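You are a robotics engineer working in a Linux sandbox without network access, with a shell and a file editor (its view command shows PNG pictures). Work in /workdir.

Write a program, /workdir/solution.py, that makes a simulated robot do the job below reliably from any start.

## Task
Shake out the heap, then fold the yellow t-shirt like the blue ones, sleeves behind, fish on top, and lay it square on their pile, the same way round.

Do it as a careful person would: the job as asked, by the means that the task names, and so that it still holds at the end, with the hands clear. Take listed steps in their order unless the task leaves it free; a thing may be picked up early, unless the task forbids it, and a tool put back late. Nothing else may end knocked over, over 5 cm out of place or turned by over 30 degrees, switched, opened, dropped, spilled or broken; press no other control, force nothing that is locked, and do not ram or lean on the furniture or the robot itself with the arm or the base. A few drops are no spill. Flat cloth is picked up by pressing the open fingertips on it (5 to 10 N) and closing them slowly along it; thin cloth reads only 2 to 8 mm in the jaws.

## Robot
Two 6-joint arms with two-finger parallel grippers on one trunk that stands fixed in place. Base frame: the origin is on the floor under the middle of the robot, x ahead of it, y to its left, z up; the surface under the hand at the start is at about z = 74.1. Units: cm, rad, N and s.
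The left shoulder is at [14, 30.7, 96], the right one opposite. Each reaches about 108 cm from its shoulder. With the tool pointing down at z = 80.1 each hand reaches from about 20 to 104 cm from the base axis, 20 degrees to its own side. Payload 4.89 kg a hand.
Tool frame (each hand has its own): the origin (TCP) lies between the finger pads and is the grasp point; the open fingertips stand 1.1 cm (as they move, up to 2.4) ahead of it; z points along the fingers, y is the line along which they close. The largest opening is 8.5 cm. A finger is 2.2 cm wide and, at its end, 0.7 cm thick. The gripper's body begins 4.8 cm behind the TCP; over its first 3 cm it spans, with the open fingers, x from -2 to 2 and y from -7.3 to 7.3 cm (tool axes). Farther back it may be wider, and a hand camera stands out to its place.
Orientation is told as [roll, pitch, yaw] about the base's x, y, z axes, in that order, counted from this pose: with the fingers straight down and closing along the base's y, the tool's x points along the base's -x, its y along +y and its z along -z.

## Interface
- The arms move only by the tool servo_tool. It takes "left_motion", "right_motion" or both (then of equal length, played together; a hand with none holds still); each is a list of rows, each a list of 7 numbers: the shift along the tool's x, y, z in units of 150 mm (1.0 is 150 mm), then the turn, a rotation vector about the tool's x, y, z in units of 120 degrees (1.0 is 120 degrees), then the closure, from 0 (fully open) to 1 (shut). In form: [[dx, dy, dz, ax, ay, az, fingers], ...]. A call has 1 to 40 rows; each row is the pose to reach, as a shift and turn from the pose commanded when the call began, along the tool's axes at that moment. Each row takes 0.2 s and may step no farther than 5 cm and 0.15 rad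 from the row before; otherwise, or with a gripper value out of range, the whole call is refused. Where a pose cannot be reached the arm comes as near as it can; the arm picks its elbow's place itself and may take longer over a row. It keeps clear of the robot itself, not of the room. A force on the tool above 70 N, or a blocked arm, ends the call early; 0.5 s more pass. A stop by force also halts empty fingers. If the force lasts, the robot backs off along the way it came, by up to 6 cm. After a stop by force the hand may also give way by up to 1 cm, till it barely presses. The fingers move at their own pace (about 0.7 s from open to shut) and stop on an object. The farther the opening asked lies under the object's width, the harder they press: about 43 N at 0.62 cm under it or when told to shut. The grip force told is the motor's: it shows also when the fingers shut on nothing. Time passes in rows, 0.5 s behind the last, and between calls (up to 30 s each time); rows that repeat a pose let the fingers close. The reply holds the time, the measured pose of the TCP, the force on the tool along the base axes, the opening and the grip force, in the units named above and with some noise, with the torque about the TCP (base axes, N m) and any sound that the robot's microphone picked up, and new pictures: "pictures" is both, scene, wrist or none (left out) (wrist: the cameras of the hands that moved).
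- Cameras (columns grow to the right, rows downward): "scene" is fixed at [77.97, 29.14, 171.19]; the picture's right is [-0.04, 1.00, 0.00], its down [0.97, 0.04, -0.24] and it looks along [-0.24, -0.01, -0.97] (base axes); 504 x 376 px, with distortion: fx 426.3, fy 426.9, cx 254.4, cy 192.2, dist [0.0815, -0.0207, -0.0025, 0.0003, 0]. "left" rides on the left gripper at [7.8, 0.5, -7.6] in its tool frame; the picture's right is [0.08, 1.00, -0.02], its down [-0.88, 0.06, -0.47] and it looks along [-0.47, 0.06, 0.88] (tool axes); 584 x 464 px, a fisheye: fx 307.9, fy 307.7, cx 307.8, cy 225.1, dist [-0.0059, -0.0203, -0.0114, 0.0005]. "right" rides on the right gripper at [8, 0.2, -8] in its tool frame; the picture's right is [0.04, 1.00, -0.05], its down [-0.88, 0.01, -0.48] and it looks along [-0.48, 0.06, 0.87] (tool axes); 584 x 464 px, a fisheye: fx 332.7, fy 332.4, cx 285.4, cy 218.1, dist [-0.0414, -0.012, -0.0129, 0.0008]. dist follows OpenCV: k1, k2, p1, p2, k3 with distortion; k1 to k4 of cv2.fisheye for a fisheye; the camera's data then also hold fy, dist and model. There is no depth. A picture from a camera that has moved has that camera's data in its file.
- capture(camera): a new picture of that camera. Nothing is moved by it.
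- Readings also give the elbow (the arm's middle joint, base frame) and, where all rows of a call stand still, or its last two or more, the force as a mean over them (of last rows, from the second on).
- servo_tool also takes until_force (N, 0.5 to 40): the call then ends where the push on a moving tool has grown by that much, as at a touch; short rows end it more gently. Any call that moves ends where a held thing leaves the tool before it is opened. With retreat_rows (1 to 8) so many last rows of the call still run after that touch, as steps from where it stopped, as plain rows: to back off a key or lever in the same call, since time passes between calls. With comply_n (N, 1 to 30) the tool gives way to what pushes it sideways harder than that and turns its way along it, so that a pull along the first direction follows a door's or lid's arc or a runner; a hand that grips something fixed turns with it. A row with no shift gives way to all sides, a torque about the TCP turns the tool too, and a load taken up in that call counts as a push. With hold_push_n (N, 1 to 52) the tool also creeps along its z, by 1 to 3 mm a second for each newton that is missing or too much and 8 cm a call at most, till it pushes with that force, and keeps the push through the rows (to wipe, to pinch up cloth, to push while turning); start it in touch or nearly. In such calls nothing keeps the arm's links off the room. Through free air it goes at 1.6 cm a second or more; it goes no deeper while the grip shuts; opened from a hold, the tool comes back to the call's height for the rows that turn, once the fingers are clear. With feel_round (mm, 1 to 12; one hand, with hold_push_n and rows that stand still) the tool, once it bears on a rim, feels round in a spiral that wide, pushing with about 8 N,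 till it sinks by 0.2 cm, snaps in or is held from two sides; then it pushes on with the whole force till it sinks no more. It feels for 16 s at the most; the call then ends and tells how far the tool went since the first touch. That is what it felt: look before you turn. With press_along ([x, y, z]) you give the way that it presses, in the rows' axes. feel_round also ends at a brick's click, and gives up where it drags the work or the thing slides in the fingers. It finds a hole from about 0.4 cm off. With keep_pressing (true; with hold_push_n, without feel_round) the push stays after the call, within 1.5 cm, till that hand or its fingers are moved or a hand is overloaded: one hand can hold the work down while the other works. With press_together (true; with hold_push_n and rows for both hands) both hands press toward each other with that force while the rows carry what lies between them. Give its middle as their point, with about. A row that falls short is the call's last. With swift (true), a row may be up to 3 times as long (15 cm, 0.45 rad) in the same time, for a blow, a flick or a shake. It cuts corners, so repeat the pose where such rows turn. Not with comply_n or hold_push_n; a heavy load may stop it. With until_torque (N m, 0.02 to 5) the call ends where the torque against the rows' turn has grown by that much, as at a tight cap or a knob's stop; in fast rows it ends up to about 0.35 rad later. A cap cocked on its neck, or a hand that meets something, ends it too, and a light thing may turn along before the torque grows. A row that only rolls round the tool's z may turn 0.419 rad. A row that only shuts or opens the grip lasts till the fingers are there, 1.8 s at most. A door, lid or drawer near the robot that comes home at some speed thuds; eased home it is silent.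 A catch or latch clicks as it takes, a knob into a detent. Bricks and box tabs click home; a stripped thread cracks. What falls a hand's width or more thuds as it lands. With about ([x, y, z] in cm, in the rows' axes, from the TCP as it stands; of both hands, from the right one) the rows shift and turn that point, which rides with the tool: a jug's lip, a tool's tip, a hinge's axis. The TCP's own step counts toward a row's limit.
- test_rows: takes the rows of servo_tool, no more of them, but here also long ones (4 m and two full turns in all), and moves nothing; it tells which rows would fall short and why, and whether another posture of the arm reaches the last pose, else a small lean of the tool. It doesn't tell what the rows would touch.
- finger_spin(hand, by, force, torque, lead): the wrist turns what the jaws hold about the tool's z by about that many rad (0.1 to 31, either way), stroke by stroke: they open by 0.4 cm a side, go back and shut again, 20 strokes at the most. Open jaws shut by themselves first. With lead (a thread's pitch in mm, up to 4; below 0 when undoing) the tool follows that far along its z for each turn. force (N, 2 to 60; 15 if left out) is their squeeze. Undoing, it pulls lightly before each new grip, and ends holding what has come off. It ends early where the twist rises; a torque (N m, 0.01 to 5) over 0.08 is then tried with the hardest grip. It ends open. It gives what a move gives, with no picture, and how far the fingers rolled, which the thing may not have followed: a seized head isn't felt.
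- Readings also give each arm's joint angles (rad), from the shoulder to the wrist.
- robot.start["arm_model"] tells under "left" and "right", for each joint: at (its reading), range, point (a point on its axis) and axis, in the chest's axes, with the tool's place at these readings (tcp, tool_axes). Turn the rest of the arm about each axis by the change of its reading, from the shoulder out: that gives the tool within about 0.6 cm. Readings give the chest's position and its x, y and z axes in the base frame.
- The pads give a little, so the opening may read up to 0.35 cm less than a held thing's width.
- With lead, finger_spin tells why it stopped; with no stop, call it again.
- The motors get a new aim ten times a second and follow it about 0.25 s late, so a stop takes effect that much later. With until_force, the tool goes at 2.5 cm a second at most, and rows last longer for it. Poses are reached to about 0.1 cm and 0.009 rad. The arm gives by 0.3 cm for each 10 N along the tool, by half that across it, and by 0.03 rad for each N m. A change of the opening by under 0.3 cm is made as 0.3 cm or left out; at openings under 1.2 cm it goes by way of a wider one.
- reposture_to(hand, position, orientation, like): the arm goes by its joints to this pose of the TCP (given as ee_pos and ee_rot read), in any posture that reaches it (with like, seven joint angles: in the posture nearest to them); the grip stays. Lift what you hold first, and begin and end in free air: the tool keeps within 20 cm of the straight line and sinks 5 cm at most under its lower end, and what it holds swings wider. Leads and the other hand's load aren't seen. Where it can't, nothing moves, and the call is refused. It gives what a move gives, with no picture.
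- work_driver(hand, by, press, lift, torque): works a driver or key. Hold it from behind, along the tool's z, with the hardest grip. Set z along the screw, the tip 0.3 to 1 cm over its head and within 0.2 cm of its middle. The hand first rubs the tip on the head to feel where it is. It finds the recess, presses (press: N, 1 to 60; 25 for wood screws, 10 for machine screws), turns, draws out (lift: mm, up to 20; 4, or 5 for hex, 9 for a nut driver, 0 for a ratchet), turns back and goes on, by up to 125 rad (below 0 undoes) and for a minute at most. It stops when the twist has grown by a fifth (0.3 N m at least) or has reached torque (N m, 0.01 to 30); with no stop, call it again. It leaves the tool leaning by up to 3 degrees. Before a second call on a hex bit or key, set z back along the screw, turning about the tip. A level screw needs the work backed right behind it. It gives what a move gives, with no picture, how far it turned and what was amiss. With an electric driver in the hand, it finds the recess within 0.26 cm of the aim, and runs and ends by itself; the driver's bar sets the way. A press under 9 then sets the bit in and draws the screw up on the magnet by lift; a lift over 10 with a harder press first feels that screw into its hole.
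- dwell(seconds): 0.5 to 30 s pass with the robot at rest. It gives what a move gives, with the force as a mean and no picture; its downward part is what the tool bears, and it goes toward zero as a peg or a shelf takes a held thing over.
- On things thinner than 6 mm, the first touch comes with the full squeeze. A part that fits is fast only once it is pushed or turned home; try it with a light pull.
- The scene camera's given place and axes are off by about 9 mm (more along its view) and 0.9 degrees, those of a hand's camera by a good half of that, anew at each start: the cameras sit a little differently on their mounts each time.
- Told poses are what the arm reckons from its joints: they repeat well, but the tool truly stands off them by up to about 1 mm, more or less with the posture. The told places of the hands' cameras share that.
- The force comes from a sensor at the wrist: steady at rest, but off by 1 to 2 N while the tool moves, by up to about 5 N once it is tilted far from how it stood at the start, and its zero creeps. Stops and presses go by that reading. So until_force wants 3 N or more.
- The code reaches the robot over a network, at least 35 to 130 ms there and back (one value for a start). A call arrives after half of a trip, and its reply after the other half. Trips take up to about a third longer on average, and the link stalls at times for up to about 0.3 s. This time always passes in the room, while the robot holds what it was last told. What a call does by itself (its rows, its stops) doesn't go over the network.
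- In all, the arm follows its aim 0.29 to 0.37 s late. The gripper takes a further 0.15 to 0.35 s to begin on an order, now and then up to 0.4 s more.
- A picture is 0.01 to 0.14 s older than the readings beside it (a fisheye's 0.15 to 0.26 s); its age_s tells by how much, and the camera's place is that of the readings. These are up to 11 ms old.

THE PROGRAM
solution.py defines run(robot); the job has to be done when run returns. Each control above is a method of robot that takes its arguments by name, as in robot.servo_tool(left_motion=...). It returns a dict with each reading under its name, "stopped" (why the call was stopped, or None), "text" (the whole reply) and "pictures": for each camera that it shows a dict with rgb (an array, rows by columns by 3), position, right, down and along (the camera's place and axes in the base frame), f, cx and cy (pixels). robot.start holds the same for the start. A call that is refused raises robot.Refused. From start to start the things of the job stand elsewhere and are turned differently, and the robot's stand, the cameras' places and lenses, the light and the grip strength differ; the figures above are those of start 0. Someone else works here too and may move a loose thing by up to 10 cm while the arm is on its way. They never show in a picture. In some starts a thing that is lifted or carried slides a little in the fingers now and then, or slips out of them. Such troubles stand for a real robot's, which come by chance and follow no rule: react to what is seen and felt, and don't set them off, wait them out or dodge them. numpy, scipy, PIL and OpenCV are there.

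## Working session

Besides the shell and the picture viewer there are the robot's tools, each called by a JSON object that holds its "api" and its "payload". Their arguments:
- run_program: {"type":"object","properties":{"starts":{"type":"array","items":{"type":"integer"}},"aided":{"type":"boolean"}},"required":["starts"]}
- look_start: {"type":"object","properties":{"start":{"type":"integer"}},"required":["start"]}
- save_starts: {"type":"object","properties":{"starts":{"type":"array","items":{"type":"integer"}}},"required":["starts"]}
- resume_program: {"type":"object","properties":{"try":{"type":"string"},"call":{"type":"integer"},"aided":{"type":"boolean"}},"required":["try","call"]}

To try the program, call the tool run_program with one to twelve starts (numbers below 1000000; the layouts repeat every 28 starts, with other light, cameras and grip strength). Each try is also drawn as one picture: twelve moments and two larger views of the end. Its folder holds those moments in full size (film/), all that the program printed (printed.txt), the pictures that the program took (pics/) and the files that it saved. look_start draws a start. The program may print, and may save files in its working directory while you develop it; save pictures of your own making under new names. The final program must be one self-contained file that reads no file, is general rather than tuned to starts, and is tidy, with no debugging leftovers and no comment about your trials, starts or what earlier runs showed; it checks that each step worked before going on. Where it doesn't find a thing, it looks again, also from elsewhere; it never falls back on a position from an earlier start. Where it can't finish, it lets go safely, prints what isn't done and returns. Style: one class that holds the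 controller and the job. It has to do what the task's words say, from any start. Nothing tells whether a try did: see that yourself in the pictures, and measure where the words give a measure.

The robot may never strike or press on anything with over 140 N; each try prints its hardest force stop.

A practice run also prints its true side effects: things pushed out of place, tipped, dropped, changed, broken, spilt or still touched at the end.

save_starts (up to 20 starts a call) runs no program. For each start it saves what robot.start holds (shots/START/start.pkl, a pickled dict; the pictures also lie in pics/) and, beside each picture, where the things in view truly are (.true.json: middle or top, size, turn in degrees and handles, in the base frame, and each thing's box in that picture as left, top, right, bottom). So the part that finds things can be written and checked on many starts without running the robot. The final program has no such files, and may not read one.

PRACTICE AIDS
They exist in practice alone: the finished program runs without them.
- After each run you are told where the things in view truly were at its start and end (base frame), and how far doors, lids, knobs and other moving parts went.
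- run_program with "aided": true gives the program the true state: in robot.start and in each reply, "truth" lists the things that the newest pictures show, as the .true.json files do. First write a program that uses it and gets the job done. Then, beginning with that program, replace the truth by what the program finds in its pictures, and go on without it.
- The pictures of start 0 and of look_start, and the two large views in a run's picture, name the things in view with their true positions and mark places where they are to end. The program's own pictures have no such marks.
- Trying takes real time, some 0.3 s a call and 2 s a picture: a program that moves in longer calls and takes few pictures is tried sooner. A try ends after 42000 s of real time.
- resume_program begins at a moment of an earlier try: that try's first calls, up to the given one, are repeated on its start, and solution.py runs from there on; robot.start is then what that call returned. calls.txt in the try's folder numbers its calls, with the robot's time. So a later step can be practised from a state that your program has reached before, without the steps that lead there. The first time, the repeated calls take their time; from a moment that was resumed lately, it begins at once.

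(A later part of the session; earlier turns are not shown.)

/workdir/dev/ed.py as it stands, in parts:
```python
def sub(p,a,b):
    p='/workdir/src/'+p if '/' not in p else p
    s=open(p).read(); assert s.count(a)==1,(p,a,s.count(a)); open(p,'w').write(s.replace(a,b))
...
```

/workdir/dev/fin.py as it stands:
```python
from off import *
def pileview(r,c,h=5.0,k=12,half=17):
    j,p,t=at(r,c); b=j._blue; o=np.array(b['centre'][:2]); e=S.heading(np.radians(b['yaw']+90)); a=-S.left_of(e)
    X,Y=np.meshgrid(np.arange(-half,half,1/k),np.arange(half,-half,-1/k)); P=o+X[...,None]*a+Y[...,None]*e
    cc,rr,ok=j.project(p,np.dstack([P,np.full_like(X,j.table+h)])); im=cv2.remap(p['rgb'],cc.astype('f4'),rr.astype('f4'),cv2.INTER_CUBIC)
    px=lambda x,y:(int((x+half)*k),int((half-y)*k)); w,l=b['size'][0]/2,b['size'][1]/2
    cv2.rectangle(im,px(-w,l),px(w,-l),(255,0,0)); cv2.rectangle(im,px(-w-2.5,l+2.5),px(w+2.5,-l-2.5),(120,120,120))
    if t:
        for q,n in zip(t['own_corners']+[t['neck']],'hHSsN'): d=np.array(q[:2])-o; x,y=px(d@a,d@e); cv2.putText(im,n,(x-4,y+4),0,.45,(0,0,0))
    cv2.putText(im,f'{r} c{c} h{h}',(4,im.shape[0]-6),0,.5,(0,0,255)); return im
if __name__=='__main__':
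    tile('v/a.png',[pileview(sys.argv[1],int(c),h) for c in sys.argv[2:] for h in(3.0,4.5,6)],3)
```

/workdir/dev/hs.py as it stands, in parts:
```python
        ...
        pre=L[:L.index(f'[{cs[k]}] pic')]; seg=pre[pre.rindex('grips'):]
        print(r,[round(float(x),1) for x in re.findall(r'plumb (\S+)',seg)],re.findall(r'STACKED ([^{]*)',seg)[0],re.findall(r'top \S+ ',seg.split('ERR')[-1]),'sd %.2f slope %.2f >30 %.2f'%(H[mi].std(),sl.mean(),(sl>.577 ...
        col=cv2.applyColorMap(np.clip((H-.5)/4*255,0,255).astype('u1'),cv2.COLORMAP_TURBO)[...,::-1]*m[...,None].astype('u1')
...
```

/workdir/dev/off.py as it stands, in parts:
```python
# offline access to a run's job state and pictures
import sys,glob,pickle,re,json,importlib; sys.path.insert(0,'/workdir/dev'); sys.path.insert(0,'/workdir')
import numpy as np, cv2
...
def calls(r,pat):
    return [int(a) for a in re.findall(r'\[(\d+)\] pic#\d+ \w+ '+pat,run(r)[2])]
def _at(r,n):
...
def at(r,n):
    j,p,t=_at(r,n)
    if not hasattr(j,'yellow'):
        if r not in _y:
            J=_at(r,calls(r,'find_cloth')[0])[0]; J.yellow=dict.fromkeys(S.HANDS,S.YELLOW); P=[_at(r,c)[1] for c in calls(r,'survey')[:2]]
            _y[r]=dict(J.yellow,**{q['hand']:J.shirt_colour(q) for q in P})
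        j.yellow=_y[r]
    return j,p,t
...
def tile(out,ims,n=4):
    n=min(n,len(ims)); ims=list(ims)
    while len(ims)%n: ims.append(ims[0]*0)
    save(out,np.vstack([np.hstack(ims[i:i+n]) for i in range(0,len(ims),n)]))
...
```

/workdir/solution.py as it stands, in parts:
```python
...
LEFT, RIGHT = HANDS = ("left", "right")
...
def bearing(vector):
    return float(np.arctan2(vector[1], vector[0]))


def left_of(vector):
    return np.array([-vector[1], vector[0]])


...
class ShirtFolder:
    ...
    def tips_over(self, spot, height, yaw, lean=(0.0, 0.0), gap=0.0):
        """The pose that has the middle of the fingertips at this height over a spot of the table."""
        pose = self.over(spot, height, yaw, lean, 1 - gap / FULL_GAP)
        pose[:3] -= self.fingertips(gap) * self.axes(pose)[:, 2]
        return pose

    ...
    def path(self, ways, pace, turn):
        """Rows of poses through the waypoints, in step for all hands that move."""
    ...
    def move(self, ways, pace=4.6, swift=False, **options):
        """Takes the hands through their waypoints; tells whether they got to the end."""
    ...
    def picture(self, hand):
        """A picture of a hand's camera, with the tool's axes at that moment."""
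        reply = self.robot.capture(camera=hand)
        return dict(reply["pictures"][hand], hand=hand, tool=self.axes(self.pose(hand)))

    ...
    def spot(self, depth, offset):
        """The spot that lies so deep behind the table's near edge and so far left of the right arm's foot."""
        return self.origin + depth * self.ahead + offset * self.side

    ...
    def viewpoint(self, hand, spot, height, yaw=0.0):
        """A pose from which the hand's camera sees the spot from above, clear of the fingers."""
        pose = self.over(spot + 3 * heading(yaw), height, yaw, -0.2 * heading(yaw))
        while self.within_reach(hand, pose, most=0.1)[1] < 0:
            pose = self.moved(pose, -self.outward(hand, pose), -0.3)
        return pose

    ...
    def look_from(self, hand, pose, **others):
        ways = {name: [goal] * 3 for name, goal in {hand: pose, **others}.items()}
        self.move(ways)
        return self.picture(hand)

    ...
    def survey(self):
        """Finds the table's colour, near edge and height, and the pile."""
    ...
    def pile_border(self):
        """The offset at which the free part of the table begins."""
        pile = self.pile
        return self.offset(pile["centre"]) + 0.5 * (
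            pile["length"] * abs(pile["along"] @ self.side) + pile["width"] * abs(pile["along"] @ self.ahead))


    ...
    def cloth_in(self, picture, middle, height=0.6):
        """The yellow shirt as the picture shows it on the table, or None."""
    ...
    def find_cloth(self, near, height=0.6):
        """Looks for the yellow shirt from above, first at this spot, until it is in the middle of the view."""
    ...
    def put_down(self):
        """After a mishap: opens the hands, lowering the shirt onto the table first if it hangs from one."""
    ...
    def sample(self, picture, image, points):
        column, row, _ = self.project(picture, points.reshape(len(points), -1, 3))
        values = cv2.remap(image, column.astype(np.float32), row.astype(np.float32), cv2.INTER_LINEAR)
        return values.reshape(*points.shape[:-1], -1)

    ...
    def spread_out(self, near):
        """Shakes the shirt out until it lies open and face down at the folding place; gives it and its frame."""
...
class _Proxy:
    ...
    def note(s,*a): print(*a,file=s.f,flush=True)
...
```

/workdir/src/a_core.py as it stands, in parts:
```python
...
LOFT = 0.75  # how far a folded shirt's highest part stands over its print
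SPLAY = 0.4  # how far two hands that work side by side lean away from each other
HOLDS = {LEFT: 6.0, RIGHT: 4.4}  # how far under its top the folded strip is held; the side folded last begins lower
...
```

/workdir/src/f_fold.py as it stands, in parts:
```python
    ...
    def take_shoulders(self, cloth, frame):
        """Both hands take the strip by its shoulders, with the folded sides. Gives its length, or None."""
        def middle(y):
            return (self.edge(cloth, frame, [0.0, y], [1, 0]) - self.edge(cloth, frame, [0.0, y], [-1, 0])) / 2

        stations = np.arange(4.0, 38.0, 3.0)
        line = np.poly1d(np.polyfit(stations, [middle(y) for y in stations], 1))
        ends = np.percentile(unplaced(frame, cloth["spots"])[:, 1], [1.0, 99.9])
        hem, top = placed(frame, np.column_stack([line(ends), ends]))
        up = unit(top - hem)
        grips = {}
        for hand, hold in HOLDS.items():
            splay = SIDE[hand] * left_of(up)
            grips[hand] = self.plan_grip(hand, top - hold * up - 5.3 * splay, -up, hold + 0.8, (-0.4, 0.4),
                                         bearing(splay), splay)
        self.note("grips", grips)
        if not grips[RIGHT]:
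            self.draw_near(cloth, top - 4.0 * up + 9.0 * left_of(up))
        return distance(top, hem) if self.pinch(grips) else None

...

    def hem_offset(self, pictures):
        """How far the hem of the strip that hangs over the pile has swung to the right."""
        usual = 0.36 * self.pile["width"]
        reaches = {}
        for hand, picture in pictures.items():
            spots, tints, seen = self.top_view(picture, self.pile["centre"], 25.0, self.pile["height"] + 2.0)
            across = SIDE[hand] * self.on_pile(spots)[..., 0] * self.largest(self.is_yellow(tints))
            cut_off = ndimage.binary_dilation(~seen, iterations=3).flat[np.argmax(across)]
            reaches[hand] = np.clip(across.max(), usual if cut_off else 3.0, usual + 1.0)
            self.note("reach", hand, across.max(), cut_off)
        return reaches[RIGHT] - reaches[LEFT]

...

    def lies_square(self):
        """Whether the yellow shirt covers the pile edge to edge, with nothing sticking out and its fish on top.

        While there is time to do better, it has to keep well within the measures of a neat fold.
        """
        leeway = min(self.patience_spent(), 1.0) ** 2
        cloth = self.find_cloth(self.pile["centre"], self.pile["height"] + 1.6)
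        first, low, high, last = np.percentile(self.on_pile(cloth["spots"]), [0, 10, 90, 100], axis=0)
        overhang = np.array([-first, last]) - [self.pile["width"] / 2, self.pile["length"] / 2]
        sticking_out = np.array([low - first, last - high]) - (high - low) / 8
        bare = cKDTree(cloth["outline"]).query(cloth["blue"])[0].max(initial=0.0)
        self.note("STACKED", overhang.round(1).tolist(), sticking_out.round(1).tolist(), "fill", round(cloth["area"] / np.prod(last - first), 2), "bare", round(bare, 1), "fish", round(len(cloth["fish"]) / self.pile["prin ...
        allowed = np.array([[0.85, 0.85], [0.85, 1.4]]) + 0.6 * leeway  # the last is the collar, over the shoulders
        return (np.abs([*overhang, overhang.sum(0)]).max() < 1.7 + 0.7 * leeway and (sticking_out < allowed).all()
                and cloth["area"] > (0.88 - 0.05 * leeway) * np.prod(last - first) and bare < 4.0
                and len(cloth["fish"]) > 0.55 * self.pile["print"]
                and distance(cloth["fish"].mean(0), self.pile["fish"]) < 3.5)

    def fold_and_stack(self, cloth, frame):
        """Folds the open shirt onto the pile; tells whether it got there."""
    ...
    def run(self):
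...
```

```bash
cd /workdir && cat > /tmp/e.py <<'EOF'
import sys; sys.path.insert(0,'/workdir/dev')
from ed import *
sub('f_fold.py','''    def lies_square(self):''','''    def relief(self):
        """Spots on the folded shirt and their heights over the pile: those at which close pictures agree on its knit."""
        pile, along = self.pile, self.pile["along"]
        axes = np.array([left_of(along), along])
        pictures = [self.look_from(LEFT, self.viewpoint(LEFT, pile["centre"] + shift @ axes, 21.0, bearing(along)))
                    for shift in np.array([[0.0, -1.0], [0.0, -8.0], [7.0, -1.0], [-7.0, -1.0]])]
        shades = [np.log(picture["rgb"][..., :2].mean(2, dtype=np.float32) + 5) for picture in pictures]
        steps = np.arange(-14.0, 14.0, 0.1)
        spots = pile["centre"] + np.stack(np.meshgrid(steps, steps), -1) @ axes

        def blurred(image, sigma):
            return cv2.GaussianBlur(image, (0, 0), sigma)

        def disagreement(height):
            plane = np.dstack([spots, np.full(spots.shape[:2], self.table + pile["height"] + height)])
            views = np.dstack([self.sample(picture, shade, plane) for picture, shade in zip(pictures, shades)])
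            knit = blurred(views, 0.7) - blurred(views, 4)
            return blurred(np.var(knit / np.sqrt(blurred(knit ** 2, 3) + 1e-5), axis=2), 5)[::2, ::2]

        heights = np.arange(0.0, 6.0, 0.1)
        best = heights[np.argmin([disagreement(height) for height in heights], axis=0)]
        return spots[::2, ::2], blurred(ndimage.median_filter(best, 5), 2)

    def lies_square(self):''')
EOF
python3 /tmp/e.py
cat > dev/x3.py <<'EOF'
_CAP=9500
class Dev(ShirtFolder):
    def judge(s,w):
        cl=s.find_cloth(s.pile['centre'],s.pile['height']+1.6); t=s.robot.truth
        spots,H=s.relief(); inner=(cKDTree(cl['spots']).query(spots)[0]<.3)&(cKDTree(cl['outline']).query(spots)[0]>1.4)
        sl=np.hypot(*np.gradient(H,.2))[inner]
        s.note('ERR',w,'top',round(t['top_z']-s.table-s.pile['height'],1),'H',np.percentile(H[inner],[5,50,95,100]).round(1),'sd %.2f slope %.2f >30 %.2f'%(H[inner].std(),sl.mean(),(sl>.577).mean()))
        return spots,H*inner
    def dev(s):
        import zlib; k=zlib.crc32(s.robot.start['pictures']['left']['rgb'].tobytes())
        s.survey(); near=s.spot(28.0,s.pile_border()+20.0); n=0
        while n<2:
            HOLDS.update(({LEFT:6.0,RIGHT:4.4},{LEFT:5.7,RIGHT:3.9})[(k+n)%2])
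            if s.fold_and_stack(*s.spread_out(near)):
                n+=1; s.note('VARIANT',HOLDS[RIGHT],s.lies_square()); spots,H=s.judge('laid')
                if H.max()>0:
                    way=[]
                    for _ in range(4):
                        q=spots[np.unravel_index(np.argmax(H),H.shape)]; H=H*(np.linalg.norm(spots-q,axis=2)>3.5)
                        way+=[s.tips_over(q,s.pile['height']+z,bearing(s.pile['along']),gap=2.0) for z in (7.0,1.3,1.2,7.0)]
                    s.move({LEFT:way}); s.judge('patted')
            s.put_down()
EOF
dev/mk.sh dev/x3.py; python3 -m pyflakes solution.py; python3 dev/t10.py 2>&1 | grep -A0 "^     \[\[.*\], \(True\|False\|None\)" | cut -c1-260 | cat -n | grep -v "True\] \[\]$"
cat > /tmp/k.py <<'EOF'
import sys,time; sys.path.insert(0,'/workdir/dev')
from off import *
for r in ('031_start52','033_start52','035_start52'):
    cs=calls(r,'stereo'); j=at(r,cs[0])[0]; P=[at(r,c)[1] for c in cs]; j.look_from=lambda *a,**k:P.pop(0); t=time.time(); sp,H=j.relief(); dt=time.time()-t
    cl=j.cloth_in(at(r,calls(r,'find_cloth')[-1])[1],j.pile['centre'],5.8); inner=(S.cKDTree(cl['spots']).query(sp)[0]<.3)&(S.cKDTree(cl['outline']).query(sp)[0]>1.4); sl=np.hypot(*np.gradient(H,.2))[inner]
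    print(r,dt,np.percentile(H[inner],[5,50,95,100]).round(1),H[inner].std(),sl.mean(),(sl>.577).mean())
EOF
python3 /tmp/k.py
```

```text
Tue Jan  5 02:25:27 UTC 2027
     1	     [[-8.0], True] [('pinch<take_shoulders', {'near': 2.0}), ('drape<<module>', {'near': 0.2}), ('over_pile<drape', {'near': -0.1}), ('over_pile<drape', {'near': -0.1}), ('over_pile<drape', {'near': -0.0}), ('over_pile<drape', {'near': 0.1}), ('release_collar
     2	--
     3	     [[-8.0], True] [('pinch<take_shoulders', {'near': 2.0}), ('pinch<take_shoulders', {'near': 2.0}), ('drape<<module>', {'near': -0.1}), ('over_pile<drape', {'near': -0.1}), ('over_pile<drape', {'near': -0.1}), ('over_pile<drape', {'near': -0.0}), ('over_pil
     4	--
     5	     [[-8.0], True] [('pinch<take_shoulders', {'near': 2.0}), ('pinch<take_shoulders', {'near': 2.0}), ('drape<<module>', {'near': -0.1}), ('over_pile<drape', {'near': -0.2}), ('over_pile<drape', {'near': -0.1}), ('over_pile<drape', {'near': -0.0}), ('over_pil
     6	--
     7	     [[-8.0], True] [('pinch<take_shoulders', {'near': 2.0}), ('pinch<take_shoulders', {'near': 2.0}), ('drape<<module>', {'near': 1.9}), ('over_pile<drape', {'near': -0.1}), ('over_pile<drape', {'near': -0.1}), ('over_pile<drape', {'near': -0.0}), ('over_pile
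     8	--
     9	     [[-8.0], True] [('pinch<take_shoulders', {'near': 2.0}), ('pinch<take_shoulders', {'near': 2.0}), ('drape<<module>', {'near': -0.1}), ('over_pile<drape', {'near': -0.1}), ('over_pile<drape', {'near': -0.1}), ('over_pile<drape', {'near': -0.0}), ('over_pil
    10	--
    11	     [[-8.0], True] [('pinch<take_shoulders', {'near': 2.0}), ('drape<<module>', {'near': 0.5}), ('over_pile<drape', {'near': -0.1}), ('over_pile<drape', {'near': -0.1}), ('over_pile<drape', {'near': -0.0}), ('over_pile<drape', {'near': 0.1}), ('release_collar
    12	--
    13	     [[-8.0], True] [('<module>', {'left jump': 0.46}), ('pinch<take_shoulders', {'near': 2.0}), ('drape<<module>', {'near': 0.2}), ('over_pile<drape', {'near': -0.1}), ('over_pile<drape', {'near': -0.1}), ('over_pile<drape', {'near': -0.0}), ('over_pile<drape
    14	--
    15	     [[-8.0], True] [('pinch<take_shoulders', {'near': 2.0}), ('pinch<take_shoulders', {'near': 2.0}), ('drape<<module>', {'near': -0.1}), ('over_pile<drape', {'near': -0.2}), ('over_pile<drape', {'near': -0.1}), ('over_pile<drape', {'near': -0.0}), ('over_pil
    16	--
    17	     [[-8.0], True] [('pinch<take_shoulders', {'near': 2.0}), ('pinch<take_shoulders', {'near': 2.0}), ('drape<<module>', {'near': -0.1}), ('over_pile<drape', {'near': -0.5}), ('over_pile<drape', {'near': -0.1}), ('over_pile<drape', {'near': -0.0}), ('over_pil
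    18	--
    19	     [[-8.0], True] [('pinch<take_shoulders', {'near': 2.0}), ('pinch<take_shoulders', {'near': 2.0}), ('drape<<module>', {'near': -0.1}), ('over_pile<drape', {'near': -1.7}), ('over_pile<drape', {'near': -0.1}), ('over_pile<drape', {'near': -0.0}), ('over_pil
    20	--
    21	     [[-8.0], True] [('pinch<take_shoulders', {'near': 2.0}), ('pinch<take_shoulders', {'near': 2.0}), ('drape<<module>', {'near': -0.1}), ('over_pile<drape', {'near': -0.1}), ('over_pile<drape', {'near': -0.1}), ('over_pile<drape', {'near': -0.0}), ('over_pil
    22	--
    23	     [[-8.0], True] [('pinch<take_shoulders', {'near': 2.0}), ('drape<<module>', {'near': 0.4}), ('over_pile<drape', {'near': -0.1}), ('over_pile<drape', {'near': -0.1}), ('over_pile<drape', {'near': -0.0}), ('over_pile<drape', {'near': 0.1}), ('release_collar
    24	--
    25	     [[-8.0], True] [('pinch<take_shoulders', {'near': 2.0}), ('pinch<take_shoulders', {'near': 2.0}), ('drape<<module>', {'near': 1.5}), ('over_pile<drape', {'near': -0.1}), ('over_pile<drape', {'near': -0.1}), ('over_pile<drape', {'near': -0.0}), ('over_pile
    26	--
    27	     [[-8.0], True] [('pinch<take_shoulders', {'near': 2.0}), ('pinch<take_shoulders', {'near': 2.0}), ('drape<<module>', {'near': -0.1}), ('over_pile<drape', {'near': -0.1}), ('over_pile<drape', {'near': -0.1}), ('over_pile<drape', {'near': -0.0}), ('over_pil
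    28	--
    29	     [[-8.0], True] [('pinch<take_shoulders', {'near': 2.0}), ('pinch<take_shoulders', {'near': 2.0}), ('drape<<module>', {'near': -0.1}), ('over_pile<drape', {'near': -0.1}), ('over_pile<drape', {'near': -0.1}), ('over_pile<drape', {'near': -0.0}), ('over_pil
    30	--
    31	     [[-8.0], True] [('pinch<take_shoulders', {'near': 2.0}), ('pinch<take_shoulders', {'near': 2.0}), ('drape<<module>', {'near': -0.1}), ('over_pile<drape', {'near': -0.6}), ('over_pile<drape', {'near': -0.1}), ('over_pile<drape', {'near': -0.0}), ('over_pil
    32	--
    33	     [[-8.0], True] [('pinch<take_shoulders', {'near': 2.0}), ('pinch<take_shoulders', {'near': 2.0}), ('drape<<module>', {'near': -0.1}), ('over_pile<drape', {'near': -0.1}), ('over_pile<drape', {'near': -0.1}), ('over_pile<drape', {'near': -0.0}), ('over_pil
    34	--
    35	     [[-8.0], True] [('pinch<take_shoulders', {'near': 2.0}), ('pinch<take_shoulders', {'near': 2.0}), ('drape<<module>', {'near': -0.1}), ('over_pile<drape', {'near': -0.1}), ('over_pile<drape', {'near': -0.1}), ('over_pile<drape', {'near': -0.0}), ('over_pil
    36	--
    37	     [[-8.0], True] [('pinch<take_shoulders', {'near': 2.0}), ('drape<<module>', {'near': 0.3}), ('over_pile<drape', {'near': -0.9}), ('over_pile<drape', {'near': -0.1}), ('over_pile<drape', {'near': -0.0}), ('over_pile<drape', {'near': 0.1}), ('release_collar
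    38	--
    39	     [[-8.0], True] [('pinch<take_shoulders', {'near': 2.0}), ('pinch<take_shoulders', {'near': 2.0}), ('drape<<module>', {'near': 1.4}), ('over_pile<drape', {'near': -0.1}), ('over_pile<drape', {'near': -0.1}), ('over_pile<drape', {'near': -0.0}), ('over_pile
    40	--
    41	     [[-8.0], True] [('over_pile<drape', {'near': -0.1}), ('over_pile<drape', {'near': -0.1}), ('over_pile<drape', {'near': -0.0}), ('over_pile<drape', {'near': 0.1}), ('release_collar<drape', {'near': 0.5})]
    42	--
    43	     [[-8.0], True] [('over_pile<drape', {'near': 0.4}), ('over_pile<drape', {'near': 0.5}), ('over_pile<drape', {'near': 0.6}), ('over_pile<drape', {'near': 0.7}), ('release_collar<drape', {'near': 1.2})]
    44	--
    45	     [[-8.0], True] [('pinch<take_shoulders', {'near': 2.0}), ('pinch<take_shoulders', {'near': 2.0}), ('drape<<module>', {'near': -0.1}), ('over_pile<drape', {'near': -0.1}), ('over_pile<drape', {'near': -0.1}), ('over_pile<drape', {'near': -0.0}), ('over_pil
    46	--
    47	     [[-8.0], True] [('pinch<take_shoulders', {'near': 2.0}), ('pinch<take_shoulders', {'near': 2.0}), ('drape<<module>', {'near': -0.1}), ('over_pile<drape', {'near': -0.2}), ('over_pile<drape', {'near': -0.1}), ('over_pile<drape', {'near': -0.0}), ('over_pil
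    48	--
    49	     [[-8.0], True] [('pinch<take_shoulders', {'near': 2.0}), ('pinch<take_shoulders', {'near': 2.0}), ('drape<<module>', {'near': -0.1}), ('over_pile<drape', {'near': -0.1}), ('over_pile<drape', {'near': -0.1}), ('over_pile<drape', {'near': -0.0}), ('over_pil
    50	--
    51	     [[-8.0], True] [('pinch<take_shoulders', {'near': 2.0}), ('pinch<take_shoulders', {'near': 2.0}), ('drape<<module>', {'near': -0.1}), ('over_pile<drape', {'near': -0.1}), ('over_pile<drape', {'near': -0.1}), ('over_pile<drape', {'near': -0.0}), ('over_pil
    52	--
    53	     [[-8.0], True] [('pinch<take_shoulders', {'near': 2.0}), ('pinch<take_shoulders', {'near': 2.0}), ('drape<<module>', {'near': 1.9}), ('over_pile<drape', {'near': -0.1}), ('over_pile<drape', {'near': -0.1}), ('over_pile<drape', {'near': -0.0}), ('over_pile
    54	--
    55	     [[-8.0], True] [('pinch<lay_by_shoulders', {'shoulder': 5.1}), ('pinch<lay_by_shoulders', {'shoulder': 5.4}), ('let_go<lay_by_shoulders', {'shoulder': 5.0}), ('drape<<module>', {'shoulder': 3.7}), ('over_pile<drape', {'near': -0.1}), ('over_pile<drape', {
031_start52 1.186638593673706 [1.5 2.6 4.4 5. ] 0.809602553578643 0.47317816974788207 0.2966233766233766
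033_start52 0.9224843978881836 [0.8 2.  3.  5.5] 0.6571752518356373 0.3448665002600972 0.11660970608339029
035_start52 0.9116599559783936 [0.4 2.3 3.1 3.3] 0.7972714082599938 0.3446600182900426 0.1543918483167806
python3.13: No module named pyflakes
```

```bash
cd /workdir && sed -i 's/^SPLAY = 0.4 /SPLAY = 0.5 /' src/a_core.py && sed -i 's/5\.3 \* splay/5.4 * splay/' src/f_fold.py && sed -i "s/query(spots)\[0\]>1.4)/query(spots)[0]>1.4)\&(s.on_pile(spots)[...,1]<7.5)/" dev/x3.py && dev/mk.sh dev/x3.py; python3 dev/t10.py 2>&1 | grep "^     \[\[.*\], \(True\|False\|None\)" | cut -c1-200 | cat -n | grep -v "True\] \[\]$" | head -12
```

```text
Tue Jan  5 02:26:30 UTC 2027
     7	     [[-8.0], True] [('<module>', {'left jump': 0.46})]
    10	     [[-8.0], True] [('over_pile<drape', {'near': 1.7})]
    19	     [[-8.0], True] [('over_pile<drape', {'near': 1.9})]
    28	     [[-8.0], True] [('pinch<lay_by_shoulders', {'shoulder': 5.1}), ('pinch<lay_by_shoulders', {'shoulder': 5.4}), ('let_go<lay_by_shoulders', {'shoulder': 5.0}), ('pinch<take_shoulders', {'shoulder':
```

{"api": "run_program", "payload": {"starts": [84,98,101,102,104,105,66,81,83,80,36,71], "aided": true}}

```text
start 84: the program ran to its end; ended at 647 s after 310 calls; force stops 0; side effects: none; picture: runs/037_start84/film.png
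truly, at the start (base frame, cm): yellow t-shirt middle [72.0, 29.4, 76.9], its own corners (two of the hem, then the upper outer ends) [[82.2, 30.1, 74.3], [78.3, 23.7, 74.3], [75.3, 19.5, 75.5], [69.3, 35.0, 74.2]], the middle of its top edge [68.4, 25.2, 76.1], 21% lying open; folded blue t-shirt middle [71.6, 5.4, 77.2], turned -90.0 degrees; folded blue t-shirt middle [72.6, 5.6, 75.1], turned -93.0 degrees
truly, at the end (base frame, cm): yellow t-shirt middle [70.5, 5.6, 79.5], its own corners (two of the hem, then the upper outer ends) [[77.3, 7.3, 78.9], [77.8, 1.9, 78.7], [73.1, 8.9, 80.0], [73.8, 4.5, 78.8]], the middle of its top edge [83.3, 5.2, 78.5], 29% lying open; folded blue t-shirt middle [71.6, 5.4, 77.2], turned -90.0 degrees; folded blue t-shirt middle [72.6, 5.6, 75.1], turned -93.0 degrees; sewing basket middle [103.2, 0.1, 77.6], turned 99.0 degrees

start 98: the program ran to its end; ended at 571 s after 274 calls; force stops 0; side effects: none; picture: runs/037_start98/film.png
truly, at the start (base frame, cm): yellow t-shirt middle [64.2, 46.2, 77.9], its own corners (two of the hem, then the upper outer ends) [[69.6, 52.2, 75.0], [63.8, 42.4, 76.2], [59.6, 49.9, 75.3], [62.5, 42.7, 75.3]], the middle of its top edge [55.3, 43.7, 75.0], 17% lying open; folded blue t-shirt middle [59.1, 7.5, 78.0], turned -92.0 degrees; folded blue t-shirt middle [60.1, 7.3, 75.8], turned -94.0 degrees
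truly, at the end (base frame, cm): yellow t-shirt middle [58.5, 8.5, 80.4], its own corners (two of the hem, then the upper outer ends) [[66.8, 9.9, 79.7], [67.4, 5.2, 79.2], [58.7, 10.6, 80.9], [62.9, 3.9, 80.3]], the middle of its top edge [69.8, 6.9, 79.7], 27% lying open; folded blue t-shirt middle [59.1, 7.5, 78.0], turned -92.0 degrees; folded blue t-shirt middle [60.1, 7.3, 75.8], turned -94.0 degrees; sewing basket middle [97.6, 11.1, 78.3], turned 78.0 degrees
truly, parts that move: second window handle turns from 0 (shut) to 90 (open) degrees: 0 at the start, 0 to 0 on the way, 0 at the end

start 101: the program ran to its end; ended at 729 s after 357 calls; force stops 0; side effects: none; picture: runs/037_start101/film.png
truly, at the start (base frame, cm): yellow t-shirt middle [65.5, 36.6, 78.2], its own corners (two of the hem, then the upper outer ends) [[65.2, 41.0, 75.1], [65.6, 35.0, 75.1], [62.7, 27.2, 75.1], [62.0, 46.5, 75.1]], the middle of its top edge [65.8, 31.2, 79.3], 18% lying open; folded blue t-shirt middle [71.4, -1.1, 78.1], turned -109.0 degrees; folded blue t-shirt middle [72.2, -0.6, 76.0], turned -112.0 degrees
truly, at the end (base frame, cm): yellow t-shirt middle [71.7, -1.3, 80.3], its own corners (two of the hem, then the upper outer ends) [[77.4, -1.1, 79.3], [76.7, -6.9, 79.3], [76.0, 2.1, 80.7], [74.6, -3.1, 80.0]], the middle of its top edge [82.1, -6.0, 78.9], 28% lying open; folded blue t-shirt middle [71.4, -1.1, 78.1], turned -109.0 degrees; folded blue t-shirt middle [72.2, -0.6, 76.0], turned -112.0 degrees; sewing basket middle [106.5, 0.5, 78.5], turned 95.0 degrees
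truly, parts that move: second window handle turns from 0 (shut) to 90 (open) degrees: 0 at the start, 0 to 0 on the way, 0 at the end

start 102: the program ran to its end; ended at 707 s after 347 calls; force stops 0; side effects: none; picture: runs/037_start102/film.png
truly, at the start (base frame, cm): yellow t-shirt middle [75.4, 28.0, 77.2], its own corners (two of the hem, then the upper outer ends) [[82.3, 27.3, 74.0], [76.7, 28.0, 74.0], [73.6, 37.6, 73.9], [80.5, 19.3, 74.4]], the middle of its top edge [66.5, 29.5, 74.0], 21% lying open; folded blue t-shirt middle [75.7, -1.3, 77.0], turned -62.0 degrees
truly, at the end (base frame, cm): yellow t-shirt middle [74.4, -1.5, 79.3], its own corners (two of the hem, then the upper outer ends) [[80.3, 3.9, 78.3], [83.5, -5.3, 78.1], [76.8, 1.1, 80.5], [76.6, 1.9, 79.8]], the middle of its top edge [84.3, 5.5, 78.2], 30% lying open; folded blue t-shirt middle [75.7, -1.3, 77.0], turned -62.0 degrees; folded blue t-shirt middle [76.3, -0.8, 74.8], turned -65.0 degrees; sewing basket middle [104.8, -12.5, 77.3], turned 82.0 degrees

start 104: the program ran to its end; ended at 703 s after 313 calls; force stops 0; side effects: none; picture: runs/037_start104/film.png
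truly, at the start (base frame, cm): yellow t-shirt middle [65.7, 43.0, 77.1], its own corners (two of the hem, then the upper outer ends) [[59.5, 43.0, 74.3], [64.9, 44.0, 75.9], [73.1, 37.4, 74.2], [60.4, 51.4, 74.7]], the middle of its top edge [76.6, 43.3, 74.3], 22% lying open; folded blue t-shirt middle [62.6, 12.9, 77.2], turned -109.0 degrees; folded blue t-shirt middle [63.5, 13.3, 75.1], turned -111.0 degrees
truly, at the end (base frame, cm): yellow t-shirt middle [61.4, 15.2, 78.8], its own corners (two of the hem, then the upper outer ends) [[71.9, 23.1, 74.7], [65.7, 6.5, 79.0], [66.6, 16.2, 79.3], [59.6, 16.5, 78.8]], the middle of its top edge [73.2, 9.7, 78.4], 35% lying open; folded blue t-shirt middle [62.6, 12.9, 77.2], turned -109.0 degrees; folded blue t-shirt middle [63.5, 13.3, 75.1], turned -111.0 degrees; sewing basket middle [95.4, 10.0, 77.6], turned 78.0 degrees
truly, parts that move: second window handle turns from 0 (shut) to 90 (open) degrees: 0 at the start, 0 to 0 on the way, 0 at the end

start 105: the program ran to its end; ended at 921 s after 428 calls; force stops 0; side effects: none; picture: runs/037_start105/film.png
truly, at the start (base frame, cm): yellow t-shirt middle [74.1, 36.5, 76.3], its own corners (two of the hem, then the upper outer ends) [[74.3, 42.7, 73.3], [73.7, 36.6, 73.2], [76.7, 30.5, 73.2], [67.2, 39.9, 73.2]], the middle of its top edge [75.6, 30.0, 75.7], 20% lying open; folded blue t-shirt middle [62.0, 11.3, 76.2], turned -116.0 degrees; folded blue t-shirt middle [63.0, 11.6, 74.1], turned -118.0 degrees
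truly, at the end (base frame, cm): yellow t-shirt middle [60.5, 11.1, 78.3], its own corners (two of the hem, then the upper outer ends) [[67.8, 8.0, 77.7], [61.9, 0.1, 74.4], [62.5, 13.5, 79.0], [62.8, 8.5, 77.8]], the middle of its top edge [70.1, 5.4, 77.4], 31% lying open; folded blue t-shirt middle [62.0, 11.3, 76.2], turned -116.0 degrees; folded blue t-shirt middle [63.0, 11.6, 74.1], turned -118.0 degrees

start 66: the program ran to its end; ended at 830 s after 385 calls; force stops 0; side effects: none; picture: runs/037_start66/film.png
truly, at the start (base frame, cm): yellow t-shirt middle [77.4, 26.9, 76.2], its own corners (two of the hem, then the upper outer ends) [[81.1, 24.3, 73.2], [80.1, 29.8, 73.3], [79.2, 38.6, 74.5], [86.4, 25.4, 74.5]], the middle of its top edge [71.7, 30.1, 77.8], 17% lying open; folded blue t-shirt middle [68.3, -2.5, 76.2], turned -127.0 degrees; folded blue t-shirt middle [69.3, -2.3, 74.1], turned -130.0 degrees
truly, at the end (base frame, cm): yellow t-shirt middle [68.3, -1.1, 78.1], its own corners (two of the hem, then the upper outer ends) [[80.6, 3.7, 73.3], [71.7, -9.5, 77.8], [71.9, -0.2, 78.9], [68.8, -3.7, 77.8]], the middle of its top edge [73.8, -7.5, 78.6], 31% lying open; folded blue t-shirt middle [68.3, -2.5, 76.2], turned -127.0 degrees; folded blue t-shirt middle [69.3, -2.3, 74.1], turned -130.0 degrees; sewing basket middle [101.1, -17.6, 76.6], turned 73.0 degrees

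start 81: the program ran to its end; ended at 846 s after 394 calls; force stops 0; side effects: none; picture: runs/037_start81/film.png
truly, at the start (base frame, cm): yellow t-shirt middle [70.0, 29.9, 78.7], its own corners (two of the hem, then the upper outer ends) [[72.7, 25.1, 75.0], [69.4, 28.8, 75.0], [73.7, 33.0, 75.0], [78.1, 27.2, 78.8]], the middle of its top edge [66.5, 35.4, 75.2], 18% lying open; folded blue t-shirt middle [66.1, -0.8, 78.0], turned -111.0 degrees; folded blue t-shirt middle [66.9, -0.4, 75.9], turned -114.0 degrees
truly, at the end (base frame, cm): yellow t-shirt middle [65.9, -1.0, 80.3], its own corners (two of the hem, then the upper outer ends) [[74.2, -0.9, 79.2], [69.7, -10.7, 79.2], [68.0, 1.1, 80.8], [66.1, -2.5, 80.3]], the middle of its top edge [75.6, -4.2, 79.2], 27% lying open; folded blue t-shirt middle [66.1, -0.8, 78.0], turned -111.0 degrees; folded blue t-shirt middle [66.9, -0.4, 75.9], turned -114.0 degrees; sewing basket middle [104.0, 3.9, 78.4], turned 78.0 degrees
truly, parts that move: second window handle turns from 0 (shut) to 90 (open) degrees: 0 at the start, 0 to 0 on the way, 0 at the end

start 83: the program ran to its end; ended at 738 s after 331 calls; force stops 0; side effects: none; picture: runs/037_start83/film.png
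truly, at the start (base frame, cm): yellow t-shirt middle [58.8, 43.1, 77.9], its own corners (two of the hem, then the upper outer ends) [[52.5, 42.4, 74.8], [63.7, 44.1, 74.8], [67.1, 41.3, 74.8], [60.2, 46.1, 75.4]], the middle of its top edge [66.7, 46.0, 77.4], 17% lying open; folded blue t-shirt middle [58.9, 13.4, 77.8], turned -111.0 degrees; folded blue t-shirt middle [59.6, 13.8, 75.7], turned -113.0 degrees
truly, at the end (base frame, cm): yellow t-shirt middle [58.9, 15.0, 79.9], its own corners (two of the hem, then the upper outer ends) [[68.5, 16.1, 79.1], [64.9, 6.5, 79.1], [60.0, 14.0, 79.3], [60.3, 14.8, 79.3]], the middle of its top edge [69.2, 10.9, 79.0], 30% lying open; folded blue t-shirt middle [58.9, 13.4, 77.8], turned -111.0 degrees; folded blue t-shirt middle [59.6, 13.8, 75.7], turned -113.0 degrees
truly, parts that move: second window handle turns from 0 (shut) to 90 (open) degrees: 0 at the start, 0 to 0 on the way, 0 at the end

start 80: the program ran to its end; ended at 561 s after 285 calls; force stops 0; side effects: none; picture: runs/037_start80/film.png
truly, at the start (base frame, cm): yellow t-shirt middle [69.3, 42.7, 77.8], its own corners (two of the hem, then the upper outer ends) [[67.4, 44.1, 74.4], [68.8, 38.7, 74.4], [77.0, 41.5, 77.2], [61.9, 42.0, 74.3]], the middle of its top edge [71.1, 38.2, 75.9], 16% lying open; folded blue t-shirt middle [60.7, 5.6, 77.3], turned -96.0 degrees; folded blue t-shirt middle [61.7, 5.4, 75.2], turned -98.0 degrees
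truly, at the end (base frame, cm): yellow t-shirt middle [58.4, 5.8, 79.4], its own corners (two of the hem, then the upper outer ends) [[66.3, 10.8, 79.0], [64.7, -5.6, 76.1], [57.9, 8.0, 79.7], [63.4, 3.5, 78.8]], the middle of its top edge [68.9, 3.2, 80.3], 32% lying open; folded blue t-shirt middle [60.7, 5.6, 77.3], turned -96.0 degrees; folded blue t-shirt middle [61.7, 5.4, 75.2], turned -98.0 degrees; sewing basket middle [95.3, 3.0, 77.7], turned 84.0 degrees
truly, parts that move: second window handle turns from 0 (shut) to 90 (open) degrees: 0 at the start, 0 to 0 on the way, 0 at the end

start 36: the program ran to its end; ended at 503 s after 262 calls; force stops 0; side effects: none; picture: runs/037_start36/film.png
truly, at the start (base frame, cm): yellow t-shirt middle [73.2, 27.6, 76.6], its own corners (two of the hem, then the upper outer ends) [[81.7, 25.0, 73.8], [76.2, 26.7, 73.7], [73.5, 37.0, 73.7], [81.1, 19.4, 74.2]], the middle of its top edge [65.5, 28.8, 73.7], 20% lying open; folded blue t-shirt middle [67.0, -2.4, 76.7], turned -76.0 degrees; folded blue t-shirt middle [68.0, -1.3, 74.6], turned -79.0 degrees
truly, at the end (base frame, cm): yellow t-shirt middle [66.2, -2.1, 79.0], its own corners (two of the hem, then the upper outer ends) [[71.6, 2.0, 78.1], [74.1, -7.2, 78.2], [68.9, 1.8, 79.8], [71.1, -4.4, 78.8]], the middle of its top edge [77.5, 1.2, 78.7], 28% lying open; folded blue t-shirt middle [67.0, -2.4, 76.7], turned -76.0 degrees; folded blue t-shirt middle [68.0, -1.3, 74.6], turned -79.0 degrees; sewing basket middle [105.3, -7.2, 77.1], turned 91.0 degrees
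truly, parts that move: second window handle turns from 0 (shut) to 90 (open) degrees: 0 at the start, 0 to 0 on the way, 0 at the end

start 71: the program ran to its end; ended at 1310 s after 632 calls; force stops 8, the hardest at 86 N; side effects: none; picture: runs/037_start71/film.png
truly, at the start (base frame, cm): yellow t-shirt middle [64.0, 32.8, 76.9], its own corners (two of the hem, then the upper outer ends) [[63.9, 28.9, 73.6], [61.6, 34.2, 73.7], [61.1, 42.3, 73.6], [70.2, 30.1, 73.6]], the middle of its top edge [63.2, 36.5, 78.8], 18% lying open; folded blue t-shirt middle [60.6, -2.5, 76.6], turned -94.0 degrees; folded blue t-shirt middle [61.6, -2.4, 74.5], turned -97.0 degrees
truly, at the end (base frame, cm): yellow t-shirt middle [59.3, -1.4, 78.9], its own corners (two of the hem, then the upper outer ends) [[66.3, 0.8, 78.3], [66.5, -6.5, 78.0], [60.6, 1.9, 79.2], [64.5, -7.1, 78.5]], the middle of its top edge [71.9, -4.3, 78.3], 29% lying open; folded blue t-shirt middle [60.6, -2.5, 76.6], turned -94.0 degrees; folded blue t-shirt middle [61.6, -2.4, 74.5], turned -97.0 degrees; sewing basket middle [98.2, 0.6, 77.0], turned 105.0 degrees
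```

```bash
cd /workdir; cp -r src dev/src_037; cat > dev/b37.py <<'EOF'
from fin import *
rows=[]
for d in sorted(glob.glob('runs/'+sys.argv[1]+'*')):
    r=d[5:]; L=run(r)[2]
    for m in re.finditer(r'VARIANT (\S+) (\w+)',L):
        pre=L[:m.start()]; seg=pre[pre.rindex('grips'):]; post=L[m.start():]; c=int(re.findall(r'\[(\d+)\] pic',pre)[-1]); E=re.findall(r'ERR \w+ (.*)',post)[:2]
        im=pileview(r,c,6.2,8,15); im=np.clip(im*(200/np.percentile(im,90)),0,255).astype('u1'); cv2.putText(im,m[1]+' '+m[2],(4,14),0,.5,(0,0,255))
        rows.append((m[1],r[9:],c,m[2][0],re.findall(r'gap (\S+)',seg[seg.index('drape<'):])[:2],[round(float(x),1) for x in re.findall(r'plumb (\S+)',seg)],' | '.join(E).replace('slope ','').replace('>30 ','').replace('sd ',''),im))
rows.sort(key=lambda x:x[:3])
for x in rows: print(*x[:-1])
tile('v/a.png',[x[-1] for x in rows],6)
EOF
python3 dev/b37.py 037; grep -n "STOP" runs/037_start71/log.txt | grep -v touch | cut -c1-260; grep -l Traceback runs/037*/log.txt
```

```text
3.9 101 336 T ['0.48', '0.48'] [-3.5, -2.0, -2.0] top 3.1 H [1.4 2.  2.7 2.8] 0.39 0.28 0.04 | top 2.9 H [1.4 1.9 2.4 2.7] 0.31 0.26 0.03
3.9 102 140 F ['0.35', '0.35'] [0.0] top 3.3 H [1.7 2.9 4.1 4.5] 0.72 0.30 0.10 | top 2.8 H [1.7 2.9 3.6 3.9] 0.59 0.29 0.08
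3.9 104 155 T ['0.63', '0.33'] [0.5] top 4.1 H [1.6 2.4 3.5 3.8] 0.58 0.36 0.16 | top 3.5 H [1.5 2.3 3.  3.3] 0.47 0.35 0.13
3.9 105 407 F ['0.43', '0.43'] [0.7] top 3.8 H [1.5 2.3 3.4 3.6] 0.61 0.34 0.14 | top 3.3 H [1.4 2.1 2.7 3. ] 0.42 0.27 0.06
3.9 36 109 F ['0.44', '0.44'] [0.0] top 2.9 H [1.7 2.7 3.5 4.6] 0.57 0.34 0.13 | top 2.8 H [1.7 2.6 3.3 4.6] 0.49 0.30 0.09
3.9 66 203 T ['0.32', '0.32'] [-0.2] top 4.4 H [1.6 2.5 3.2 3.9] 0.46 0.29 0.11 | top 3.3 H [1.4 2.2 2.7 3.4] 0.39 0.29 0.09
3.9 71 611 F ['0.49', '0.32'] [0.1] top 3.8 H [1.4 3.  3.6 3.7] 0.70 0.24 0.05 | top 3.3 H [1.5 2.7 3.3 3.4] 0.50 0.22 0.04
3.9 80 264 F ['0.48', '0.29'] [0.0] top 4.0 H [2.5 3.4 4.4 5. ] 0.61 0.41 0.23 | top 3.5 H [2.3 3.1 4.1 4.8] 0.56 0.34 0.17
3.9 81 373 T ['0.57', '0.4'] [-1.3, -0.8, -0.4] top 3.5 H [1.4 2.6 3.2 3.7] 0.53 0.35 0.14 | top 3.4 H [1.3 2.3 2.8 4.6] 0.44 0.33 0.10
3.9 83 124 F ['0.4', '0.53'] [0.0] top 4.9 H [1.7 3.1 4.9 5.7] 0.98 0.48 0.30 | top 3.4 H [1.8 2.9 3.8 4.6] 0.63 0.38 0.17
3.9 84 181 F ['0.56', '0.2'] [0.5] top 3.7 H [2.3 3.  3.9 4.6] 0.47 0.27 0.06 | top 3.1 H [2.2 2.9 3.6 3.8] 0.41 0.25 0.04
3.9 98 253 T ['0.48', '0.31'] [0.8, 0.4] top 4.2 H [2.2 3.2 4.4 4.6] 0.66 0.26 0.05 | top 3.3 H [2.2 3.  3.5 3.8] 0.38 0.22 0.04
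4.4 101 123 T ['0.61', '0.35'] [2.2, 1.1, 0.7] top 4.4 H [1.2 2.  2.8 3.1] 0.48 0.34 0.14 | top 4.3 H [1.1 1.9 2.4 2.6] 0.40 0.29 0.08
4.4 102 326 T ['0.55', '0.35'] [2.5, 0.0] top 3.6 H [2.2 3.4 4.4 4.7] 0.68 0.30 0.11 | top 3.2 H [2.2 3.2 4.  4.2] 0.58 0.30 0.08
4.4 104 292 F ['0.33', '0.43'] [0.0] top 3.3 H [0.5 1.5 2.3 2.6] 0.53 0.33 0.12 | top 3.1 H [0.5 1.4 2.  2.2] 0.44 0.32 0.12
4.4 105 172 F ['0.6', '0.41'] [0.1] top 3.3 H [1.7 2.4 3.2 3.5] 0.44 0.29 0.10 | top 3.1 H [1.7 2.3 3.  3.2] 0.39 0.27 0.08
4.4 36 241 T ['0.47', '0.36'] [-0.8, -0.8, -0.3] top 3.6 H [2.6 3.5 4.5 4.7] 0.56 0.33 0.09 | top 3.2 H [2.5 3.3 4.  4.3] 0.48 0.31 0.06
4.4 66 364 F ['0.43', '0.43'] [0.0] top 3.0 H [1.3 2.1 2.9 5.5] 0.48 0.34 0.09 | top 3.0 H [1.3 2.1 2.8 5. ] 0.47 0.32 0.09
4.4 71 361 F ['0.43', '0.4'] [-0.5] top 4.0 H [1.8 2.9 3.8 4. ] 0.59 0.30 0.10 | top 3.3 H [1.9 2.7 3.1 3.3] 0.40 0.26 0.03
4.4 80 148 T ['0.4', '0.36'] [-2.8, -1.2, -0.4] top 3.8 H [3.1 4.1 4.7 4.8] 0.52 0.26 0.07 | top 3.5 H [3.  3.5 4.1 4.4] 0.34 0.25 0.04
4.4 81 248 T ['0.4', '0.53'] [0.0] top 3.7 H [1.6 2.5 3.5 3.9] 0.54 0.29 0.07 | top 3.2 H [1.5 2.2 2.9 3.5] 0.45 0.30 0.10
4.4 83 310 F ['0.4', '0.44'] [0.0] top 3.0 H [2.4 3.1 3.9 4.1] 0.45 0.27 0.06 | top 2.6 H [2.4 3.1 3.6 3.9] 0.36 0.25 0.03
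4.4 84 289 F ['0.44', '0.4'] [0.2] top 3.7 H [2.6 3.6 4.7 4.9] 0.64 0.32 0.15 | top 3.1 H [2.5 3.4 4.  4.4] 0.48 0.28 0.07
4.4 98 124 F ['0.45', '0.39'] [-0.4] top 3.9 H [2.1 2.8 3.4 5.6] 0.45 0.30 0.08 | top 3.8 H [2.  2.7 3.1 5.7] 0.42 0.27 0.04
261:[218] lay_away<shake_out rows=12 t=443.2 real=4099 | l [56.1, 43.3, 110.3] Fz 0.5 gap 0.0 | r [55.8, 17.5, 131.0] Fz -2.0 gap 0.32 STOP stopped in row 7 (left hand): the held thing left the tool; the commanded pose is now the measured one
479:[395] hang_by_two_ends<shake_out rows=23 t=849.2 real=6398 | l [60.4, 1.2, 106.6] Fz -1.6 gap 0.49 | r [56.4, -2.0, 109.2] Fz -4.2 gap 8.6 STOP stopped in row 14 (left hand): the force on the tool passed its limit at 76 N (the readings are from after the s
481:[397] take_lowest<hang_by_two_ends rows=5 t=850.5 real=6409 | r [54.1, -0.8, 106.5] Fz -5.4 gap 8.51 STOP stopped in row 3 (left hand): the force on the tool passed its limit at 84 N (the readings are from after the stop) (hand on the other arm); the comma
483:[399] take_lowest<hang_by_two_ends rows=6 t=851.7 real=6419 | r [52.9, 0.8, 105.1] Fz -2.6 gap 8.51 STOP stopped in row 3 (right hand): the force on the tool passed its limit at 80 N (the readings are from after the stop) (hand on the other arm); the comma
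485:[401] take_lowest<hang_by_two_ends rows=5 t=852.9 real=6430 | r [51.8, 2.2, 103.8] Fz -4.8 gap 8.51 STOP stopped in row 3 (right hand): the force on the tool passed its limit at 86 N (the readings are from after the stop) (hand on the other arm); the comma
491:[407] put_down<shake_out rows=12 t=858.4 real=6485 | r [52.6, -20.4, 98.0] Fz -2.2 gap 8.51 STOP stopped in row 6 (left hand): the held thing left the tool; the commanded pose is now the measured one
508:[423] hang_by_two_ends<shake_out rows=23 t=890.4 real=6590 | l [59.7, -0.4, 105.6] Fz -1.1 gap 0.76 | r [55.9, -3.8, 108.4] Fz -4.5 gap 8.57 STOP stopped in row 14 (right hand): the force on the tool passed its limit at 84 N (the readings are from after th
510:[425] take_lowest<hang_by_two_ends rows=5 t=891.7 real=6602 | r [54.0, -2.3, 105.8] Fz -5.0 gap 8.51 STOP stopped in row 3 (left hand): the force on the tool passed its limit at 83 N (the readings are from after the stop) (hand on the other arm); the comma
512:[427] take_lowest<hang_by_two_ends rows=6 t=892.9 real=6612 | r [52.8, -0.7, 104.4] Fz -5.2 gap 8.51 STOP stopped in row 3 (left hand): the force on the tool passed its limit at 83 N (the readings are from after the stop) (hand on the other arm); the comma
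514:[429] take_lowest<hang_by_two_ends rows=6 t=894.1 real=6623 | r [51.1, 1.5, 102.4] Fz -9.3 gap 8.48 STOP stopped in row 3 (left hand): the force on the tool passed its limit at 84 N (the readings are from after the stop) (hand on the other arm); the comman
```

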